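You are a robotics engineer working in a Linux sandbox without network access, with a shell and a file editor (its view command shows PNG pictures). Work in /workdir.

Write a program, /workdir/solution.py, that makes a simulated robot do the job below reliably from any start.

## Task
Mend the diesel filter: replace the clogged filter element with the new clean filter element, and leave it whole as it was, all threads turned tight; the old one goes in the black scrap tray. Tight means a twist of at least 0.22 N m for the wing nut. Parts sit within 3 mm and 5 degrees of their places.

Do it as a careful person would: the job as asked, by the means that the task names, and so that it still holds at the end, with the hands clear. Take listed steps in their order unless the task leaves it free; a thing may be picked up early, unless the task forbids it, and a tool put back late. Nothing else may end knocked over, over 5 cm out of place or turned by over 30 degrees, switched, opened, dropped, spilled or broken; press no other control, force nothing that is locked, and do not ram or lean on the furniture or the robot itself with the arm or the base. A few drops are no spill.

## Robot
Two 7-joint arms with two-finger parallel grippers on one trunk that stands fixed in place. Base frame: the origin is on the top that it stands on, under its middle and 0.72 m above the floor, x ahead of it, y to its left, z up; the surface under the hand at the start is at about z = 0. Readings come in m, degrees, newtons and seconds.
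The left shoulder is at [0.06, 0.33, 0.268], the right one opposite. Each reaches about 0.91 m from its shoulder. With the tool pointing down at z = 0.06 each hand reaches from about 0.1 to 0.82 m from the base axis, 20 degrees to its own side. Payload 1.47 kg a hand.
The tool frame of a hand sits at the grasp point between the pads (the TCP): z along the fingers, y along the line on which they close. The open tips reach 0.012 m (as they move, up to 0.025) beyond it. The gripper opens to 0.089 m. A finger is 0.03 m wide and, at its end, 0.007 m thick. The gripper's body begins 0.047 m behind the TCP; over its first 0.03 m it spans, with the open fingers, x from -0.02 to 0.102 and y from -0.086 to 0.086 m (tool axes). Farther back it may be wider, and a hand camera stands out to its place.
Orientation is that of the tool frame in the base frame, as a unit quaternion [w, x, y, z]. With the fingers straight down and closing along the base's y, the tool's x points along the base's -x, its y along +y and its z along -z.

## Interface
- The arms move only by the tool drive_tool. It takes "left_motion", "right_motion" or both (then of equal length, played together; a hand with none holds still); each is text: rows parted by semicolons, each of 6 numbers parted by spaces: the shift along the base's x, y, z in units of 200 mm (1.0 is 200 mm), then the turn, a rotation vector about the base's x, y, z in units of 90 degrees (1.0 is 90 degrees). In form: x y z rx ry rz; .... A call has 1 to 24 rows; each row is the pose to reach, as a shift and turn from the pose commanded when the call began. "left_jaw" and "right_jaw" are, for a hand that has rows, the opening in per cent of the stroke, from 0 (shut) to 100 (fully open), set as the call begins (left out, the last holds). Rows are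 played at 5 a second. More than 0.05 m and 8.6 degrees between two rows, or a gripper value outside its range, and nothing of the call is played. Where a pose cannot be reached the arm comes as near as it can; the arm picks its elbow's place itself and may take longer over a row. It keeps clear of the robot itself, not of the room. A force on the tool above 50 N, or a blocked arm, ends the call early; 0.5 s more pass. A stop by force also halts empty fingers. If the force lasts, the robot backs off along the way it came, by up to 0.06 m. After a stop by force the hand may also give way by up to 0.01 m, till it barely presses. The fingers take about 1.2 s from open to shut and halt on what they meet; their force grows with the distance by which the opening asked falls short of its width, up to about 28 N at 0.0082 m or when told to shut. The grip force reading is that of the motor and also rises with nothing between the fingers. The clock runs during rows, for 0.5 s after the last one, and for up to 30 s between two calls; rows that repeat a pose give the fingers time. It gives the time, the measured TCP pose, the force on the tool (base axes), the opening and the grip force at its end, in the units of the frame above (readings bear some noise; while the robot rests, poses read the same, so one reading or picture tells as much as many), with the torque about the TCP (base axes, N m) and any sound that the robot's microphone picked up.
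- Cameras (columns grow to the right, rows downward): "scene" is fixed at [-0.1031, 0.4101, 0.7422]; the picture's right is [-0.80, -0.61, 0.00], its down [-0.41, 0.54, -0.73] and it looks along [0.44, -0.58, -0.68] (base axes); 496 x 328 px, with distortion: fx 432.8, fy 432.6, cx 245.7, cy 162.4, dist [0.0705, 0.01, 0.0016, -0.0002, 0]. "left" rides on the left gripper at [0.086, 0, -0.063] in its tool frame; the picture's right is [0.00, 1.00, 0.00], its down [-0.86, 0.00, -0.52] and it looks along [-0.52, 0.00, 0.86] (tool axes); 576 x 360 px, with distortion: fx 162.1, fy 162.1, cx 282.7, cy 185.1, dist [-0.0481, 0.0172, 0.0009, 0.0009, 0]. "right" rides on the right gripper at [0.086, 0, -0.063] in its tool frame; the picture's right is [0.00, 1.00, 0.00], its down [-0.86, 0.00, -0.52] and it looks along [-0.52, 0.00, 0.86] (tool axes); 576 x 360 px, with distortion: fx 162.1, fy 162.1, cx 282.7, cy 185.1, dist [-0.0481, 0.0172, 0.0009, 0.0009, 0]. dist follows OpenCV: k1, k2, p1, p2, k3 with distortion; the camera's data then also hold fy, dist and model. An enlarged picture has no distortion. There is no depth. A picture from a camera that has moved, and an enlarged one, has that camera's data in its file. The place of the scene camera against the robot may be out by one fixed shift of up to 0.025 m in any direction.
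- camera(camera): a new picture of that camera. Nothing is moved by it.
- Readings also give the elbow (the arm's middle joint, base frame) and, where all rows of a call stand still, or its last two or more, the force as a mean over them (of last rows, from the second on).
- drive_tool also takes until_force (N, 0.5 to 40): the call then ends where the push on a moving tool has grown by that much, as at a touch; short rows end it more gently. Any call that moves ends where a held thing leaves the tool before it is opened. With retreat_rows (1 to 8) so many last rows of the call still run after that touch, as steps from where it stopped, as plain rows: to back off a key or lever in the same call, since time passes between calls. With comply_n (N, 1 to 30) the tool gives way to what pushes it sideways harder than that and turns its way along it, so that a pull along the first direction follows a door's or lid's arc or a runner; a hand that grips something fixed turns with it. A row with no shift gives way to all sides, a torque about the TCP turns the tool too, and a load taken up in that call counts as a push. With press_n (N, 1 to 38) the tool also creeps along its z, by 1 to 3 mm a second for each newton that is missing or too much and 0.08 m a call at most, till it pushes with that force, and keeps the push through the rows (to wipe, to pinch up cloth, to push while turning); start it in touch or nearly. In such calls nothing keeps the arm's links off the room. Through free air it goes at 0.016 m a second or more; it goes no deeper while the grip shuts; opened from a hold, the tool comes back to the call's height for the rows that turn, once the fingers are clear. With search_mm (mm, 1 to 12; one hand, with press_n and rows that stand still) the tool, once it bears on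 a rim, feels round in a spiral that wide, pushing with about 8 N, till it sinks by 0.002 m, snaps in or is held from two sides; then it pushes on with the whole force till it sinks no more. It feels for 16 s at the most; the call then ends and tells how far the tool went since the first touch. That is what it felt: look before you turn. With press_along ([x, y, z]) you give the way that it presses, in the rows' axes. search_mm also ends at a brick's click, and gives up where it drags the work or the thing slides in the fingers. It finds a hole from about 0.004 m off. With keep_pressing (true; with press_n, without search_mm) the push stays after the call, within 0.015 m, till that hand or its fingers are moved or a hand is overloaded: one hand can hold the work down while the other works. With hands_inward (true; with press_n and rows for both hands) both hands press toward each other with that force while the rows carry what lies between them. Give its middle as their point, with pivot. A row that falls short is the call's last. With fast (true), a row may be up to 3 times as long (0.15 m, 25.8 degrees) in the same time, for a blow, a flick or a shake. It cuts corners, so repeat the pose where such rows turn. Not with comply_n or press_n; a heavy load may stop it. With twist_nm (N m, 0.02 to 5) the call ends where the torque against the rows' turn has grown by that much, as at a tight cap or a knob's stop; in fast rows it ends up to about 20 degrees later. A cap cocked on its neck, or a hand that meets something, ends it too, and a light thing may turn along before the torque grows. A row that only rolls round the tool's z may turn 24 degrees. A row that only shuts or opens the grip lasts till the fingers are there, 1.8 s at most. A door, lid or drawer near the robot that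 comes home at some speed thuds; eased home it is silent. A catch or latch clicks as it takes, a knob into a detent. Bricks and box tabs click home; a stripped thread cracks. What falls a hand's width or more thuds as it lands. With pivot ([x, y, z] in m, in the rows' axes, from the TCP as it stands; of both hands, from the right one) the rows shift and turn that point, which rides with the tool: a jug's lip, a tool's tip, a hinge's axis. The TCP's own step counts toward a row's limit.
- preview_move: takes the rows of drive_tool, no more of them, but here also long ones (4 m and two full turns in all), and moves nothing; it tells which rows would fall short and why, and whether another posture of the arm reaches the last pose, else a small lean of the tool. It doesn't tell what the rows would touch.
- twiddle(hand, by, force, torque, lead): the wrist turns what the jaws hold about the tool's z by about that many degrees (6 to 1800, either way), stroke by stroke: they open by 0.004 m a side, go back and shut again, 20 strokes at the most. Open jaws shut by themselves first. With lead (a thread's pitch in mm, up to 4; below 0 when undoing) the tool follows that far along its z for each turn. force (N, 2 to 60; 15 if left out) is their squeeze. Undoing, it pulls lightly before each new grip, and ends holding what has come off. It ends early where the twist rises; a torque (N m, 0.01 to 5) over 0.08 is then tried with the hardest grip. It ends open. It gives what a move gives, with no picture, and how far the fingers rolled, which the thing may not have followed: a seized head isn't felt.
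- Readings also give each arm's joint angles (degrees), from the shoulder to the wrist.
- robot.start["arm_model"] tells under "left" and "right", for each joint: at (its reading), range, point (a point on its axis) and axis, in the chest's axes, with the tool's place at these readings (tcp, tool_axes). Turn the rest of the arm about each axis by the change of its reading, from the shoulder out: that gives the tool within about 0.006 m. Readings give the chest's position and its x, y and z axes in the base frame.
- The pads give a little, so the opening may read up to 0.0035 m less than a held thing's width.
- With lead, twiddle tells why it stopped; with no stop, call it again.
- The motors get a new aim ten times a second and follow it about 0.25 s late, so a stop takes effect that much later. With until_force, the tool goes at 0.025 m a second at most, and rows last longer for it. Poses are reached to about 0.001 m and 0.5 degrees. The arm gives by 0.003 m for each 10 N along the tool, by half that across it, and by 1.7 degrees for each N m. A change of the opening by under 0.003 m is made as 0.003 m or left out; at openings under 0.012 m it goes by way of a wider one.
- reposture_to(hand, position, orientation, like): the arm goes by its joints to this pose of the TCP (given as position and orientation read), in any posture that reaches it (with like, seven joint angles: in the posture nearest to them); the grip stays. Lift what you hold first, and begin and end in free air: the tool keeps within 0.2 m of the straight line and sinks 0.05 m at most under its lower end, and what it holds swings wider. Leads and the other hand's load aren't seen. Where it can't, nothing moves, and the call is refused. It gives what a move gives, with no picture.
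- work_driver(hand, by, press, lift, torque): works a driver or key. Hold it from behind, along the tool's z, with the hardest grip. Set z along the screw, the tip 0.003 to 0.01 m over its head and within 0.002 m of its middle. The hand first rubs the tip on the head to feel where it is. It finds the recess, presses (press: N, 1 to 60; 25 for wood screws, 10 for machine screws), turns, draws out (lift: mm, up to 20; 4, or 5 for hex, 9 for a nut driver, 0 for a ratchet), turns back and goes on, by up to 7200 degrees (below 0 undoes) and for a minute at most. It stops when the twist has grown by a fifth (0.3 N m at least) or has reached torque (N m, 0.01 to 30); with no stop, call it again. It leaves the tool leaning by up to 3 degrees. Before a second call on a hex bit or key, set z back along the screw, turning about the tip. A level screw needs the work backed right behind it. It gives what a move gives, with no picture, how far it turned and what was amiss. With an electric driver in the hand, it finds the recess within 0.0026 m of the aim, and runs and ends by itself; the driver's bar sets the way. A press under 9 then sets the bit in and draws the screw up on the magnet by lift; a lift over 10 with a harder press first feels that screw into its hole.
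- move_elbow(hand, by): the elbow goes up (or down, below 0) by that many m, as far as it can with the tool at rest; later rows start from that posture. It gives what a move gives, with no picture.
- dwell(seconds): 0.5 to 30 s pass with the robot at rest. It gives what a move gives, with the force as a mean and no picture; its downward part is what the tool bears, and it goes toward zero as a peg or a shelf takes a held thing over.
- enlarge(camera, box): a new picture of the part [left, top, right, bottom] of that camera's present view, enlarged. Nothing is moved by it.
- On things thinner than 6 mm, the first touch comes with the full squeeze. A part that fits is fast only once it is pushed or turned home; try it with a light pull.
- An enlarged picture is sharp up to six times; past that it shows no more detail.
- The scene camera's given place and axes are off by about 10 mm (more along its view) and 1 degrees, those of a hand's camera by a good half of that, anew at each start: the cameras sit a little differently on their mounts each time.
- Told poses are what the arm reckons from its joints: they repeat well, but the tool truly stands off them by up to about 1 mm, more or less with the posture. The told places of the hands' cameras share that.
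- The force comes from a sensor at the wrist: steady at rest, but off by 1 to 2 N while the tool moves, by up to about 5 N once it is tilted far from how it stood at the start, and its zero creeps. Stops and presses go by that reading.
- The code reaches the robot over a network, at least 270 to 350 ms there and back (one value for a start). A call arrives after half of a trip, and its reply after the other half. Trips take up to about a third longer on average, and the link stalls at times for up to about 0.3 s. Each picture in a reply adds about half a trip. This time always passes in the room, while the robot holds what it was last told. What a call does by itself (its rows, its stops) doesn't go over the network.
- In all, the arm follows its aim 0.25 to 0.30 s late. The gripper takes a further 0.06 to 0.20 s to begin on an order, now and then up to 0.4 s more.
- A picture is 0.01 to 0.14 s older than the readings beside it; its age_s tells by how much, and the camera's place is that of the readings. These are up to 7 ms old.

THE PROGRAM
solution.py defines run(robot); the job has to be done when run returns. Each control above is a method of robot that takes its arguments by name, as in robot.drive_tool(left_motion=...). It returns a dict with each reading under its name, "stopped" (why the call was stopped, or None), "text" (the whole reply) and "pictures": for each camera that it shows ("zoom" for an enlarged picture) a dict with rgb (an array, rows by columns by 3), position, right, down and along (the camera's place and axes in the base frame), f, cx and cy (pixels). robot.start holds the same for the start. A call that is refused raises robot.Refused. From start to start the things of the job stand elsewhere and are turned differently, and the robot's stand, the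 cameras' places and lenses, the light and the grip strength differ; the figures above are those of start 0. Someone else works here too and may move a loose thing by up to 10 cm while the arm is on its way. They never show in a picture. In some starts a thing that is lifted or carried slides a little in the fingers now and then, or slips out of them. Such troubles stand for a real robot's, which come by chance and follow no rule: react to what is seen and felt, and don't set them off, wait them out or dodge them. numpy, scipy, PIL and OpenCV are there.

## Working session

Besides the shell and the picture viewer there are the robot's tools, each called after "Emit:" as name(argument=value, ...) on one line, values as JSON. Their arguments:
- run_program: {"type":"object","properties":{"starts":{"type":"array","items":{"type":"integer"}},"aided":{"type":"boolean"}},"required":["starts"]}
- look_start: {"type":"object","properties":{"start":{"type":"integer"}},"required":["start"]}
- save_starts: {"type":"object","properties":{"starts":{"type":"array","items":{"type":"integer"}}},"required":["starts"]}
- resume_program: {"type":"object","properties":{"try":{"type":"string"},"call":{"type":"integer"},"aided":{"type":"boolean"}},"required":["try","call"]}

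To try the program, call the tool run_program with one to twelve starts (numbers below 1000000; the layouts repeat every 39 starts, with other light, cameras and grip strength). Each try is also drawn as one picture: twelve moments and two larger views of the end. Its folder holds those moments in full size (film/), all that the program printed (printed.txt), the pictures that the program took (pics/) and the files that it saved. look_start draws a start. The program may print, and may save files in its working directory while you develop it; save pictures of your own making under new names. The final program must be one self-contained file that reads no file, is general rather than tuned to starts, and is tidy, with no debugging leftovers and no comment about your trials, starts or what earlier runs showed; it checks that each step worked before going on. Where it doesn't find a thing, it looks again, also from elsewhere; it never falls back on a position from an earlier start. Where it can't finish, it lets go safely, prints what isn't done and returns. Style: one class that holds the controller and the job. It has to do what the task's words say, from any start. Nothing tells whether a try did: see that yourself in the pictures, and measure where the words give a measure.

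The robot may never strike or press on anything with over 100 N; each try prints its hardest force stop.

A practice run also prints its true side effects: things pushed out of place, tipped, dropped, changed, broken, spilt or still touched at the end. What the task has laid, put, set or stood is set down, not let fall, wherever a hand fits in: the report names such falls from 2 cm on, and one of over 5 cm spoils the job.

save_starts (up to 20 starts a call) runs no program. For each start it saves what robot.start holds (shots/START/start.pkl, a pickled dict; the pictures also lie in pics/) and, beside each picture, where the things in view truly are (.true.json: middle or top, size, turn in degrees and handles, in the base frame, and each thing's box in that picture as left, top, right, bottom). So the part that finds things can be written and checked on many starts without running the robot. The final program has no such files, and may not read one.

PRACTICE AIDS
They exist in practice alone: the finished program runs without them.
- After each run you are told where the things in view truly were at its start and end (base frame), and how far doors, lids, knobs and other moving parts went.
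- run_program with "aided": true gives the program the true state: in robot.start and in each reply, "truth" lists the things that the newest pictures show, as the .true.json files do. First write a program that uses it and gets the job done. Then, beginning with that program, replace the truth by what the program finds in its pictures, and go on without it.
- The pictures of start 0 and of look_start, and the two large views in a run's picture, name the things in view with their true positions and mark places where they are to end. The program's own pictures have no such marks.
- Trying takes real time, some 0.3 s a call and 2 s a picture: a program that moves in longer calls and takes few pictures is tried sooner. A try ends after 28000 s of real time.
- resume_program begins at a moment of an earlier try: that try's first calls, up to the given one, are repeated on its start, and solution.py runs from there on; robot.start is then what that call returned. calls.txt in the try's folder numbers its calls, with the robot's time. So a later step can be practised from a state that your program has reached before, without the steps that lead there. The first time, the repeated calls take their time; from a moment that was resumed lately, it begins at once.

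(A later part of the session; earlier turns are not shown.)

```bash
cd /workdir && wc -l src/*.py && cat src/a_head.py
```

```text
  340 src/a_head.py
  256 src/b_vision.py
  738 src/c_job.py
 1334 total
"""Replace the clogged element of the diesel filter.

The filter is a stack on a centre stud: element, brass clamp cup, lid, wing nut. The robot unscrews the nut, lays
nut, lid and cup on the bench, sets the old element in the scrap tray, threads the new element, cup, lid and nut
back on, and tightens the nut against the wrist's torque sensor. Things are found by their colours and measured by
fitting the edges of their shapes to enlarged hand camera pictures. Lengths are in m and angles in degrees.
"""
from types import SimpleNamespace

import cv2
import numpy as np
from scipy.optimize import least_squares
from scipy.spatial import ConvexHull
from scipy.spatial.transform import Rotation

UP = np.array([0.0, 0.0, 1.0])

# The robot.
SHOULDERS = {"right": np.array([0.06, -0.33, 0.268]), "left": np.array([0.06, 0.33, 0.268])}
SIDES = {"right": 1, "left": -1}
UPPER_ARM, FOREARM, WRIST_OFFSET, HAND_LENGTH = 0.2977, 0.3511, 0.076, 0.2468
SHORTEST_REACH, LONGEST_REACH = 0.135, 0.633    # shoulder to wrist
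LARGEST_ROLL = 150
ROW_UNITS = np.array([0.2] * 3 + [90] * 3)
STROKE = 0.0888             # the gripper's full opening
FINGER_TIPS = 0.025         # how far the finger tips reach beyond the TCP
POLE = np.array([(0, 0, 0.03, 0.055), (0.035, 0, 0.1, 0.032), (-0.02, 0, 0.1, 0.035), (-0.09, 0, 0.1, 0.035),
                 (-0.12, 0, 0.79, 0.07)] + [(0.02 - 0.21 * z, 0, z, 0.025) for z in np.arange(0.14, 0.76, 0.035)])
FOLDING = [(0.3, 30, 0.42), (0.2, 65, 0.63), (0.2, 160, 0.63)]    # radius, bearing, height: from ready to at rest

# The job.
STUD_TOP = 0.152
THREAD_START = 0.1425       # where the nut's base rests before the thread takes it
PITCH = 0.00125
TIGHT = 0.4                 # N m, well over the 0.22 that is asked
FIRM = 0.3                  # N m, enough where further turning adds no more
CRUISE = 0.18               # whatever hangs lowest from the hand travels at this height
KEEP_HAND = 0.015           # hands are changed only for this much more clearance
TALL = 0.275                # the height given to whatever hides the bench, such as the leaflet
ROOMY = 0.035               # more clearance than this is no better
LARGEST_TILT = 60
NUT_GAP = 0.058             # the open fingers pass the wings
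TRIES = 5
STAND_OFF = 0.045           # a laden hand stays back by this much to see past its load
LOOKOUTS = np.array([(0.30, -0.12, 0.42), (0.27, 0.10, 0.42), (0.34, -0.32, 0.42), (0.22, -0.02, 0.45),
                     (0.44, -0.20, 0.42), (0.26, 0.24, 0.42)])
CALIBRATION = [(0, 0, 0.3, 0), (0.03, 0.07, 0.22, 0), (0, 0, 0.205, 90), (0, 0, 0.205, 0), (0.03, -0.05, 0.205, -45),
               (0, 0, 0.205, -90)]      # views of the filter: back from it, aside, height, roll
FUMBLING = [np.zeros(3)] + [radius * np.array([np.cos(k * 2.4), np.sin(k * 2.4), 0])
                            for k, radius in enumerate(np.linspace(0.001, 0.002, 5))]    # offsets to try on the stud
MAP = np.stack(np.meshgrid(np.arange(-0.3, 1.1, 0.01), np.arange(-1.1, 0.7, 0.01), [0.0], indexing="ij"), -1)[:, :, 0]
SECTION_CELL = 0.00025


# ---------------------------------------------------------------- geometry

def unit(vectors):
    return vectors / (np.linalg.norm(vectors, axis=-1, keepdims=True) + 1e-12)


def wrap(angle):
    return (angle + 180) % 360 - 180


def turn(axis, angle):
    return Rotation.from_rotvec(np.radians(angle) * np.asarray(axis, float)).as_matrix()


def heading(vector):
    return np.degrees(np.arctan2(vector[..., 1], vector[..., 0]))


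def direction(angle):
    return np.stack([np.cos(np.radians(angle)), np.sin(np.radians(angle)), np.zeros_like(angle, float)], -1)


def stances_at(places, yaws, tilt=0):
    """A stance is a pose of the tool: x, y, z, yaw and tilt. These are all that join the places with the yaws."""
    return np.array([[*place, yaw, tilt] for place in np.atleast_2d(places) for yaw in yaws], float)


def tool_axes(stances):
    """Fingers down, turned by the yaw, then tilted about the closing line (above 0: the camera goes up)."""
    return Rotation.from_euler("ZY", stances[..., 3:] + (0, 180), degrees=True).as_matrix()


def shifted(stance, shift):
    return stance + np.r_[shift, 0, 0]


def drawn_back(stance, distance):
    return shifted(stance, -distance * tool_axes(stance)[:, 2])


def roll_at(hand, stances):
    """The roll of the wrist; it is 0 where the camera stands on the side away from the shoulder."""
    return wrap(heading(stances[..., :3] - SHOULDERS[hand]) - 180 - stances[..., 3])


def yaw_at(hand, place, roll):
    return heading(place - SHOULDERS[hand]) - 180 - roll


def polar_stance(hand, radius, bearing, height):
    """A stance given from the shoulder, its bearing counted toward the other arm, with no roll."""
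    bearing *= SIDES[hand]
    return np.r_[(SHOULDERS[hand] + radius * direction(bearing))[:2], height, bearing - 180, 0]


def arm_plane(hand, stances):
    """The arm's bearing, and its elbow and wrist (out, up) in the upright plane through the shoulder."""
    along = tool_axes(stances)[..., 2]
    flange = stances[..., :3] - HAND_LENGTH * along - SHOULDERS[hand]
    out = direction(heading(flange))
    wrist = flange - WRIST_OFFSET * unit(np.cross(np.cross(out, UP), along))
    wrist = np.stack([np.sum(wrist * out, -1), wrist[..., 2]], -1)
    span = np.linalg.norm(wrist, axis=-1)
    cosine = (UPPER_ARM ** 2 + span ** 2 - FOREARM ** 2) / (2 * UPPER_ARM * span)
    lean = np.arctan2(wrist[..., 0], wrist[..., 1]) - np.arccos(np.clip(cosine, -1, 1))
    return heading(flange), UPPER_ARM * np.stack([np.sin(lean), np.cos(lean)], -1), wrist


def upright_joints(hand, stance):
    """The joint angles for a fingers-down stance with the whole arm in one upright plane."""
    bearing, elbow, wrist = arm_plane(hand, stance)
    shoulder = np.degrees(np.arctan2(*elbow)) - 10.2
    forearm = np.degrees(np.arctan2(*(wrist - elbow))) + 12.8
    side = SIDES[hand]
    return np.array([side * bearing, shoulder, 0, forearm - shoulder, 0, 180 - forearm, side * roll_at(hand, stance)])


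def arm_balls(hand, stances):
    """Balls (x, y, z, radius) that cover the arm, for each stance: the first five stay near the shoulder."""
    bearing, elbow, wrist = arm_plane(hand, stances)
    out, aside = direction(bearing), direction(bearing - 90 * SIDES[hand])
    origin = 0 * elbow
    forearm = wrist - elbow
    joints = [(origin - (0, 0.21), 0, 0.06), (origin - (0, 0.11), 0, 0.05), (origin, 0, 0.06), (origin, -0.085, 0.052),
              (0.3 * elbow, -0.06, 0.05), (0.65 * elbow, 0, 0.06), (elbow, 0, 0.052), (elbow, 0.075, 0.05),
              (elbow + 0.4 * forearm, 0.01, 0.06), (elbow + 0.75 * forearm, 0.055, 0.045), (wrist, 0.075, 0.04),
              (wrist, 0, 0.045)]
    return np.stack([np.c_[SHOULDERS[hand] + at[:, :1] * out + at[:, 1:] * UP + offset * aside, np.full(len(at), radius)]
                     for at, offset, radius in joints], 1)


def hand_balls(stances, gap, load=()):
    """Balls that cover the gripper, its camera and its load, for each stance: the first eight are clear of the tips."""
    finger = [(0.02, -0.11, 0.042), (0.045 + gap / 4, -0.055, 0.022), (gap / 2 + 0.012, -0.022, 0.018),
              (gap / 2 + 0.005, 0.008, 0.016)]
    balls = np.array([(0.086, 0, -0.066, 0.02), (0.06, 0, -0.11, 0.016), (0, 0, -0.18, 0.047), (0, 0, -0.25, 0.047),
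                      *[(0, side * y, z, radius) for y, z, radius in finger for side in (-1, 1)], *load])
    centres = stances[:, None, :3] + np.einsum("nij,bj->nbi", tool_axes(stances), balls[:, :3])
    return np.dstack([centres, np.broadcast_to(balls[:, 3], centres.shape[:2])])


def gaps_to_balls(balls, others):
    """For each stance, the least gap between its balls and the others."""
    apart = np.linalg.norm(balls[..., :, None, :3] - others[..., None, :, :3], axis=-1)
    return (apart - balls[..., :, None, 3] - others[..., None, :, 3]).min((-1, -2))


def gaps_to_posts(balls, posts):
    """For each stance, the least gap between its balls and upright posts (x, y, radius, top)."""
    aside = np.hypot(balls[..., :1] - posts[:, 0], balls[..., 1:2] - posts[:, 1]) - posts[:, 2]
    above = balls[..., 2:3] - posts[:, 3]
    apart = np.hypot(np.maximum(aside, 0), np.maximum(above, 0)) + np.minimum(np.maximum(aside, above), 0)
    return (apart - balls[..., 3:]).min((-1, -2), initial=1)


def within_reach(hand, stances):
    """The stances, drawn in toward the shoulder where the arm could not stretch so far."""
    bearing, _, wrist = arm_plane(hand, stances)
    excess = wrist[:, 0] - np.sqrt(np.maximum(LONGEST_REACH ** 2 - wrist[:, 1] ** 2, 0))
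    return np.c_[stances[:, :3] - np.maximum(excess, 0)[:, None] * direction(bearing), stances[:, 3:]]


def route(hand, start, goal, height, swing):
    """Three legs of stances: up, across and down. Across runs straight (swing 0) or round the shoulder (swing 1)."""
    ends = np.array([start, goal])
    outs = ends[:, :3] - SHOULDERS[hand]
    radius, bearing = np.linspace(*np.c_[np.hypot(outs[:, 0], outs[:, 1]), heading(outs)], 20).T
    across = np.linspace(start, goal, 20)
    across[:, :3] += swing * (SHOULDERS[hand] + radius[:, None] * direction(bearing) - across[:, :3])
    across[:, 2] = height
    return [within_reach(hand, leg) for leg in (np.linspace(start, across[0], 8), across, np.linspace(across[-1], goal, 8))]


def spaced(stances, step):
    """Stances along a way, no more than a step and 7.5 degrees apart; the first is left out."""
    stances = np.c_[stances[:, :3], np.unwrap(stances[:, 3], period=360), stances[:, 4]]
    moves = np.diff(stances, axis=0)
    sizes = np.maximum(np.linalg.norm(moves[:, :3], axis=1) / step, np.linalg.norm(moves[:, 3:], axis=1) / 7.5)
    progress = np.r_[0, np.cumsum(sizes)]
    marks = np.linspace(0, progress[-1], int(progress[-1]) + 2)[1:]
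    return np.stack([np.interp(marks, progress, column) for column in stances.T], 1)


# ---------------------------------------------------------------- shapes

def make_body(profiles, blocks):
    """The edges of a body made of turned profiles (r, z; counter-clockwise) and convex blocks, given in mm."""
    edges, walls, planes = [], [], []
    section = np.zeros((680, 200), np.uint8)
    for profile in profiles:
        line = np.array(profile, float) / 1000
        cv2.fillPoly(section, [np.rint(line / SECTION_CELL).astype(np.int32)], 1)
        sides = np.roll(line, -1, 0) - line
        normals = unit(sides)[:, ::-1] * (1, -1)
        for i, (r, z) in enumerate(line):
            if r > 0:
                out = direction(np.linspace(0, 360, 24 + int(r * 1500), endpoint=False))
                faces = [out * nr + UP * nz for nr, nz in normals[[i - 1, i]]]
                edges.append(np.stack([out * r + UP * z, np.cross(UP, out), *faces], 1))
            if r + abs(sides[i, 0]) > 0 and abs(normals[i, 0]) > 0.1:
                count = int(np.linalg.norm(sides[i]) * 500) + 1
                walls += [[*(line[i] + sides[i] * (k + 0.5) / count), *normals[i]] for k in range(count)]
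    for block in blocks:
        hull = ConvexHull(np.array(block, float) / 1000)
        planes.append(np.unique(hull.equations.round(6), axis=0))
        for face, others in enumerate(hull.neighbors):
            for k, other in enumerate(others):
                n1, n2 = hull.equations[[face, other], :3]
                if face < other and n1 @ n2 < 0.999:
                    a, b = hull.points[np.delete(hull.simplices[face], k)]
                    count = int(np.sqrt(np.linalg.norm(b - a) * 4500)) + 1
                    edges.append([[a + (b - a) * (i + 0.5) / count, unit(b - a), n1, n2] for i in range(count)])
    return SimpleNamespace(edges=np.concatenate(edges), walls=np.reshape(walls, (-1, 4)), planes=planes,
                           section=cv2.erode(section, np.ones((3, 3), np.uint8)))


def make_thing(label, colours, profiles=(), blocks=(), tilts=(0,), leans=(), posts=(), **facts):
    body = make_body(profiles, blocks)
    points = body.edges[:, 0]
    return SimpleNamespace(label=label, colours=colours, profiles=profiles, blocks=blocks, body=body, points=points,
                           tilts=tilts, leans=leans, posts=posts,
                           radius=np.hypot(points[:, 0], points[:, 1]).max(), height=points[:, 2].max(), **facts)


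def slab(half_length, half_width, height):
    return [(x * half_length, y * half_width, z) for x in (-1, 1) for y in (-1, 1) for z in (0, height)]


BOWL = [(0, 8), (8, 8), (33, 20), (38.6, 51.5), (38.6, 53.5), (32, 53.5), (32, 22), (4, 22), (4, 150.7), (3, 152), (0, 152)]
ELEMENT = [(5.1, 0), (27, 0), (27, 3), (26.3, 3), (26.3, 71), (27, 71), (27, 75), (5.1, 75)]
CUP = [(5, 0), (20, 0), (20, 4), (12, 4), (12, 16), (5, 16)]
LID = [(4.4, 0), (31, 0), (31, 8), (39, 8), (39, 10.5), (34.5, 10.5), (34.5, 58), (34, 65), (29, 72), (15.2, 74),
       (15.2, 89), (4.4, 89)]
HUB = [(4.4, 0), (9, 0), (9, 12), (4.4, 12)]
WING = [(4.6, 12), (15.5, 23), (21, 22.6), (22.7, 14.4), (8.5, 0.2)]
FILTER_POSTS = [(0, 0, 0.104, 0.007), (0, 0, 0.04, 0.165)] + [(x, 0, 0.013, 0.045) for x in (-0.08, -0.055, 0.055, 0.08)]
TRAY_POSTS = [(0, 0, 0.096, 0.004)] + [(0.017 * x, 0.016 * y, 0.004, 0.04) for x in range(-4, 5) for y in range(-4, 5)
                                       if 4 in (abs(x), abs(y))]

# seat: the height of a part's base on the stud; grip: the TCP over that base; width: the gap between the pads;
# tilts: those at which it can come to rest; waist: where on its axis it is taken when it has fallen over, its width
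# there, and the tilt of the tool for that; leans: further tilts of the tool for taking it upright in a narrow place.
THINGS = {
    "filter": make_thing("filter", ("blue", "red"), [BOWL], [slab(85, 60, 7)], posts=FILTER_POSTS),
    "tray": make_thing("scrap tray", ("dark",), [], [slab(70, 65, 40)], posts=TRAY_POSTS),
    "old": make_thing("clogged element", ("dark",), [ELEMENT], seat=0.022, grip=0.0855, width=0.053,
                      tilts=(0, 90), waist=(0.0375, 0.053, 0), leans=(-35, -20, 20, 35)),
    "new": make_thing("clean element", ("yellow", "pale"), [ELEMENT], seat=0.022, grip=0.0855, width=0.053,
                      tilts=(0, 90), waist=(0.048, 0.053, -30), leans=(-35, -20, 20, 35)),
    "cup": make_thing("clamp cup", ("yellow",), [CUP], seat=0.097, grip=0.030, width=0.0235,
                      tilts=(0, 124, 180), waist=(0.003, 0.04, -15)),
    "lid": make_thing("lid", ("red",), [LID], seat=0.046, grip=0.0995, width=0.029,
                      tilts=(0, 93), waist=(0.04, 0.069, -30)),
    "nut": make_thing("wing nut", ("grey",), [HUB], [[(side * x, y, z) for x, z in WING for y in (-1.9, 1.9)] for side in (-1, 1)],
                      seat=0.135, grip=0.0265, width=0.0175, tilts=(0, 90, 123), waist=(0.016, 0.044, -15)),
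}


def filter_body(stack):
    """The bowl with the given parts seated on its stud; the nut is left out, as it turns."""
    parts = [THINGS[name] for name in stack if name != "nut"]
    seated = [np.add(profile, (0, 1000 * part.seat)) for part in parts for profile in part.profiles]
    return make_body([BOWL] + seated, THINGS["filter"].blocks)


def make_pose(place, axes):
    return SimpleNamespace(place=place, axes=axes)


def middle_of(thing, pose):
    return pose.place + pose.axes[:, 2] * thing.height / 2


def points_of(thing, pose):
    return thing.points @ pose.axes.T + pose.place


def tilt_of(pose):
    return np.degrees(np.arccos(np.clip(pose.axes[2, 2], -1, 1)))


def is_upright(pose):
    return tilt_of(pose) < 15


def posts_of(thing, pose):
    """Upright posts (x, y, radius, top) that cover a thing; the first spans all of its footprint."""
    if thing.posts:
        return [(*(pose.place + pose.axes @ (x, y, 0))[:2], radius, top) for x, y, radius, top in thing.posts]
    middle, points = middle_of(thing, pose)[:2], points_of(thing, pose)
    return [(*middle, np.linalg.norm(points[:, :2] - middle, axis=1).max(), points[:, 2].max())]


def grasps(thing, pose):
    """The stances in which a part can be taken, and its width between the pads."""
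    axis, all_round = pose.axes[:, 2], np.arange(0, 360, 10)
    height, width, tilt = thing.waist

    def at_waist(yaws, tilt):
        stances = stances_at(pose.place + height * axis, yaws, tilt)
        cosine, sine = direction(abs(tilt))[:2]
        off_the_bench = (0.002 + 0.015 * sine - stances[0, 2]) / cosine + FINGER_TIPS - 0.003
        return np.array([drawn_back(stance, max(off_the_bench, 0.008)) for stance in stances])

    if is_upright(pose):
        yaws = heading(pose.axes[:, 0]) + (np.array([0, 180]) if thing.blocks else all_round)
        leaning = [at_waist(yaws, lean) for lean in thing.leans]
        return np.vstack([stances_at(pose.place + thing.grip * axis, yaws), *leaning]), thing.width
    return at_waist(all_round if axis[2] < -0.96 else heading(axis) + np.array([180] if tilt else [0, 180]), tilt), width


def resting_poses(thing, middle, tilts):
    """The poses in which a thing can rest on the bench with its middle over a point."""
    poses = []
    for tilt in tilts:
        if tilt % 180:
            rolls = ((72, 108) if tilt == 90 else (90,)) if thing.blocks else (0,)
            choices = [turn(UP, yaw) @ turn((0, 1, 0), tilt) @ turn(UP, roll) for yaw in range(0, 360, 15) for roll in rolls]
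        else:
            choices = [turn(UP, yaw) @ turn((0, 1, 0), tilt) for yaw in (range(0, 180, 6) if thing.blocks else (0,))]
        for axes in choices:
            level = middle - axes[:, 2] * thing.height / 2
            poses.append((np.r_[level[:2], -(thing.points @ axes[2]).min()], axes))
    return poses
```

```bash
cd /workdir && cat src/b_vision.py
```

```text
# ---------------------------------------------------------------- pictures

def make_view(picture, tcp, tool, gap, mount):
    view = SimpleNamespace(picture=picture, tcp=tcp, tool=tool, gap=gap, cache={})
    view.size = np.array(picture["rgb"].shape[1::-1])
    view.image = cv2.GaussianBlur(np.sqrt(picture["rgb"].astype(np.float32) / 255), (0, 0), 0.8)
    return aim(view, mount)


def told_mount(picture, tcp, tool):
    """A mount is a camera's pose in the tool's frame: its position and a rotation vector."""
    axes = np.array([picture[key] for key in ("right", "down", "along")])
    return np.r_[(picture["position"] - tcp) @ tool, Rotation.from_matrix((axes @ tool).T).as_rotvec()]


def aim(view, mount):
    view.mount, view.eye = mount, view.tcp + view.tool @ mount[:3]
    view.axes = (view.tool @ Rotation.from_rotvec(mount[3:]).as_matrix()).T
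    return view


def project(view, points):
    seen = (points - view.eye) @ view.axes.T
    x, y = np.moveaxis(seen[..., :2] / np.maximum(seen[..., 2:], 1e-3), -1, 0)
    picture = view.picture
    if picture.get("dist") is not None:
        k1, k2, p1, p2, k3 = picture["dist"]
        r2 = np.minimum(x * x + y * y, 6.0)
        gain = 1 + r2 * (k1 + r2 * (k2 + r2 * k3))
        x, y = x * gain + 2 * p1 * x * y + p2 * (r2 + 2 * x * x), y * gain + p1 * (r2 + 2 * y * y) + 2 * p2 * x * y
    return np.stack([picture["cx"] + picture["f"] * x, picture["cy"] + picture.get("fy", picture["f"]) * y], -1)


def on_level(view, pixel, height):
    """Where the ray through a pixel meets the level plane at that height."""
    picture = view.picture
    lens = np.array([[picture["f"], 0, picture["cx"]], [0, picture.get("fy", picture["f"]), picture["cy"]], [0, 0, 1]])
    dist = None if picture.get("dist") is None else np.array(picture["dist"], float)
    ray = np.r_[cv2.undistortPoints(np.array([[pixel]], float), lens, dist)[0, 0], 1] @ view.axes
    return view.eye + ray * (height - view.eye[2]) / min(ray[2], -1e-3)


def sample(image, pixels):
    pixels = np.clip(pixels, -10, 5000).astype(np.float32)
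    return cv2.remap(image, pixels[..., 0], pixels[..., 1], cv2.INTER_LINEAR)


def square(size):
    return np.ones((size, size), np.uint8)


def colours(view):
    """Masks of the colours in a view, judged against the green of the bench."""
    if "colours" not in view.cache:
        logs = np.log(cv2.GaussianBlur(view.picture["rgb"].astype(np.float32), (0, 0), 0.9) + 4)
        tones = np.dstack([logs[..., 0] - logs[..., 1], logs[..., 2] - logs[..., 1], logs[..., 1]])
        green = (tones[..., 0] + tones[..., 1] < -0.25) & (abs(tones[..., 0] - tones[..., 1]) < 0.4)
        bench_tone = np.median(tones[green], 0) if green.sum() > 500 else (-0.22, -0.22, 4.6)
        red, blue, light = np.moveaxis(tones - bench_tone, -1, 0)
        bench = (red + blue < 0.26) & (abs(red - blue) < 0.3)
        grey = ~bench & (red - blue > -0.45) & (red - blue < 0.6)
        masks = dict(bench=bench, grey=grey, dark=grey & (light < -0.15), pale=grey & (light > 0), blue=blue - red > 0.55,
                     red=(red > 0.85) & (red + blue > 0.3), yellow=(red - blue > 0.65) & (red + blue <= 0.3))
        view.cache["colours"] = {name: mask.astype(np.uint8) for name, mask in masks.items()}
    return view.cache["colours"]


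def colour_share(view, thing, pose):
    """The share of a thing's outline that is filled with its own colours."""
    inside = np.zeros(view.size[::-1], np.uint8)
    hull = cv2.convexHull(np.clip(project(view, points_of(thing, pose)), -2000, 2000).astype(np.int32))
    cv2.fillConvexPoly(inside, hull, 1)
    return sum((colours(view)[colour] & inside).sum() for colour in thing.colours) / max(cv2.contourArea(hull), 1)


def patches(view, thing):
    """Where the middle of a thing may be: at patches of its colours, of about its size, with bench round them."""
    masks, found = colours(view), []
    full = max(2 * thing.radius, thing.height) * 2 * thing.radius
    for colour in thing.colours:
        mask = cv2.morphologyEx(masks[colour], cv2.MORPH_CLOSE, square(3))
        count, labels, stats, centres = cv2.connectedComponentsWithStats(mask)
        for label in np.flatnonzero(stats[1:count, cv2.CC_STAT_AREA] >= 10) + 1:
            point = on_level(view, centres[label], 0.005 if colour == "blue" else 0.55 * thing.height)
            area = stats[label, cv2.CC_STAT_AREA] * ((point - view.eye) @ view.axes[2] / view.picture["f"]) ** 2
            if 0.04 * full < area < 2.5 * full and -0.1 < point[0] < 0.85 and -0.85 < point[1] < 0.55:
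                patch = (labels == label).astype(np.uint8)
                ring = cv2.dilate(patch, square(15)) > cv2.dilate(patch, square(7))
                merit = masks["bench"][ring].mean() * min(area / (0.25 * full), 1)
                if merit > 0.03:
                    found.append((merit, point))
    return sorted(found, key=lambda patch: -patch[0])


def bare_bench(view, points):
    return sample(cv2.morphologyEx(colours(view)["bench"], cv2.MORPH_OPEN, square(7)), project(view, points)) > 0


def find_walls(bare):
    """The two walls of the corner, as the square pair of lines that the bench runs along: rows of nx, ny, offset."""
    _, labels, stats, _ = cv2.connectedComponentsWithStats(cv2.morphologyEx(bare.astype(np.uint8), cv2.MORPH_OPEN, square(3)))
    cells = MAP[(labels > 0) & (stats[labels, cv2.CC_STAT_AREA] > 400)][:, :2]
    if len(cells) == 0:
        raise RuntimeError("the bench is not to be seen")

    def corner(angle):
        normals = direction(np.array([angle, angle - 90]))[:, :2]
        depth = cells @ normals.T
        return np.sum(depth > depth.max(0) - 0.025), np.c_[normals, np.sort(depth, 0)[-20] + 0.005]

    return max((corner(angle) for angle in range(-20, 66)), key=lambda found: found[0])[1]


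# ---------------------------------------------------------------- fitting shapes to pictures

def outline(view, body, place, axes):
    """The edges of a body that the view sees: points and directions, in the body's frame."""
    eye = (view.eye - place) @ axes
    points, tangents, n1, n2 = body.edges.transpose(1, 0, 2)
    front1, front2 = (np.sum((eye - points) * normal, 1) > 0 for normal in (n1, n2))
    keep = (front1 != front2) | (front1 & (np.sum(n1 * n2, 1) < 0.8))
    points, tangents = [points[keep]], [tangents[keep]]

    r, z, nr, nz = body.walls.T
    cosine = (nr * r - nz * (eye[2] - z)) / (nr * np.hypot(*eye[:2]) + 1e-12)
    keep = abs(cosine) < 1
    for side in (-1, 1):
        out = direction(heading(eye) + side * np.degrees(np.arccos(cosine[keep])))
        points.append(out * r[keep, None] + UP * z[keep, None])
        tangents.append(UP * nr[keep, None] - out * nz[keep, None])
    points, tangents = np.concatenate(points), np.concatenate(tangents)

    rays = points[:, None] + unit(eye - points)[:, None] * np.geomspace(0.001, 0.14, 40)[:, None]
    rows = np.clip(rays[..., 2] / SECTION_CELL + 0.5, 0, body.section.shape[0] - 1).astype(int)
    columns = np.minimum(np.hypot(rays[..., 0], rays[..., 1]) / SECTION_CELL + 0.5, body.section.shape[1] - 1).astype(int)
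    hidden = (body.section[rows, columns] > 0) & (rays[..., 2] > 0)
    for planes in body.planes:
        hidden |= (rays @ planes[:, :3].T + planes[:, 3]).max(-1) < -0.0002
    x, y, z = np.moveaxis((rays @ axes.T + place - view.tcp) @ view.tool, -1, 0)
    hidden |= (abs(x) < 0.017) & (z < FINGER_TIPS) & (z > -0.06) & (abs(abs(y) - view.gap / 2 - 0.006) < 0.0068)
    pixels = project(view, points @ axes.T + place)
    keep = ~hidden.any(1) & ((pixels > 4) & (pixels < view.size - 5)).all(1)
    return points[keep], tangents[keep]


def seen_edges(view, body, place, axes):
    """The visible edge points of a body, with their pixels and the normals to them in the picture."""
    points, tangents = outline(view, body, place, axes)
    world = points @ axes.T + place
    pixels = project(view, world)
    along = unit(project(view, world + 1e-4 * tangents @ axes.T) - pixels)
    return points, pixels, along[:, ::-1] * (-1, 1)


def edge_field(view, blur):
    """For each pixel, the direction of the colour edge there, as a double-angle vector of length up to 1."""
    if blur not in view.cache:
        gx, gy = (cv2.Sobel(view.image, -1, *order, scale=1 / 8) for order in ((1, 0), (0, 1)))
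        xx, yy, xy = (gx * gx).sum(2), (gy * gy).sum(2), (gx * gy).sum(2)
        view.cache[blur] = cv2.GaussianBlur(np.dstack([xx - yy, 2 * xy]) / (xx + yy + 0.02 ** 2)[..., None], (0, 0), blur)
    return view.cache[blur]


def agreement(view, body, place, axes, shifts=((0, 0, 0),), blur=0.7):
    """How well the picture's edges bear the body out (up to 1), for each shift of its place."""
    points, _, normals = seen_edges(view, body, place, axes)
    if len(points) < 40:
        return np.zeros(len(shifts))
    thin = slice(None, None, 1 + len(points) // 250)
    nx, ny = normals[thin].T
    field = sample(edge_field(view, blur), project(view, points[thin] @ axes.T + place + np.array(shifts)[:, None]))
    return np.mean(field[..., 0] * (nx * nx - ny * ny) + field[..., 1] * 2 * nx * ny, 1)


def match_edges(view, body, place, axes, reach):
    """For each edge point of the body, the picture's edge within so many pixels, with a weight."""
    points, pixels, normals = seen_edges(view, body, place, axes)
    if len(points) == 0:
        return points, pixels, normals, np.zeros(0)
    steps = np.arange(-reach - 1, reach + 1.01, 0.5)
    lines = pixels[:, None] + steps[:, None] * normals[:, None]
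    shades = sum(sample(view.image, lines + k * normals[:, None, ::-1] * (-1, 1)) for k in (-1, 0, 1)) / 3
    slope = np.linalg.norm(shades[:, 2:] - shades[:, :-2], axis=2)
    before, here, after = slope[:, :-2], slope[:, 1:-1], slope[:, 2:]
    merit = np.minimum(here, 0.06) * (here >= before) * (here > after) * np.exp(-(steps[2:-2] / reach) ** 2)
    best = np.arange(len(points)), merit.argmax(1)
    bend = np.maximum(2 * here[best] - before[best] - after[best], 1e-6)
    offset = steps[2:-2][best[1]] + np.clip(0.25 * (after[best] - before[best]) / bend, -0.25, 0.25)
    weight = np.clip((here[best] - 0.008) / 0.03, 0, 1) * (merit[best] > 0)
    return points, pixels + offset[:, None] * normals, normals, weight


def misfit(view, matches, place, axes):
    points, pixels, normals, weight = matches
    return np.sum((project(view, points @ axes.T + place) - pixels) * normals, 1) * weight


def refine(view, body, place, axes, slack, reaches=(4, 3, 2)):
    """Fit a pose to the edges. Slack is how far it may give: along x, y, z in m, and about them in degrees."""
    slack = np.array(slack, float)
    free = np.flatnonzero(slack)

    def moved(x):
        change = np.zeros(6)
        change[free] = x * slack[free]
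        return place + change[:3], Rotation.from_rotvec(change[3:], degrees=True).as_matrix() @ axes

    x = np.zeros(len(free))
    for reach in reaches:
        matches = match_edges(view, body, *moved(x), reach)
        x = least_squares(lambda x: np.r_[misfit(view, matches, *moved(x)), x], x, loss="cauchy", f_scale=reach / 3, max_nfev=12).x
    place, axes = moved(x)
    return SimpleNamespace(place=place, axes=axes, score=agreement(view, body, place, axes)[0])


def locate(view, body, poses, reach, slack, lifts=(0,)):
    """Search round each pose, sideways within reach and at the given lifts, then refine the best finds."""
    pixel = np.linalg.norm(poses[0][0] - view.eye) / view.picture["f"]
    step = max(2 * pixel, reach / 16)
    line = np.arange(-round(reach / step), round(reach / step) + 1) * step
    shifts = np.array([(x, y, z) for x in line for y in line for z in lifts])
    blur = round(max(1.5, 0.6 * step / pixel))
    finds = []
    for place, axes in poses:
        scores = agreement(view, body, place, axes, shifts, blur)
        finds.append((scores.max(), place + shifts[scores.argmax()], axes))
    finds.sort(key=lambda find: -find[0])
    fits = [refine(view, body, place, axes, slack, (2 * blur + 2, 4, 3, 2)) for _, place, axes in finds[:3]]
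    return max(fits, key=lambda fit: fit.score)


def calibrate(views, body, place, axes):
    """The camera's true mount, and the pose of a standing body, from several views of that body."""
    told = views[0].mount
    fits = [locate(view, body, [(place, axes)], 0.02, (0.02, 0.02, 0.01, 1, 1, 6), (-0.008, 0, 0.008)) for view in views]
    poses = [(fit.place, fit.axes) for fit in fits]
    scale = np.array([0.005] * 3 + [0.01] * 3 + [0.02, 0.02, 10])

    def unpack(x):
        for view in views:
            aim(view, told + x[:6] * scale[:6])
        return place + np.r_[x[6:8] * scale[6:8], 0], turn(UP, x[8] * scale[8]) @ axes

    def residuals(x, matches):
        pose = unpack(x)
        return np.concatenate([misfit(view, match, *pose) for view, match in zip(views, matches)] + [x])

    x = np.zeros(9)
    for reach in (3, 4, 3, 2):
        matches = [match_edges(view, body, *pose, reach) for view, pose in zip(views, poses)]
        x = least_squares(residuals, x, args=(matches,), loss="cauchy", f_scale=reach / 3, max_nfev=25).x
        poses = [unpack(x)] * len(views)
    score = min(agreement(view, body, *poses[0])[0] for view in views)
    return views[0].mount, SimpleNamespace(place=poses[0][0], axes=poses[0][1], score=score)
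```

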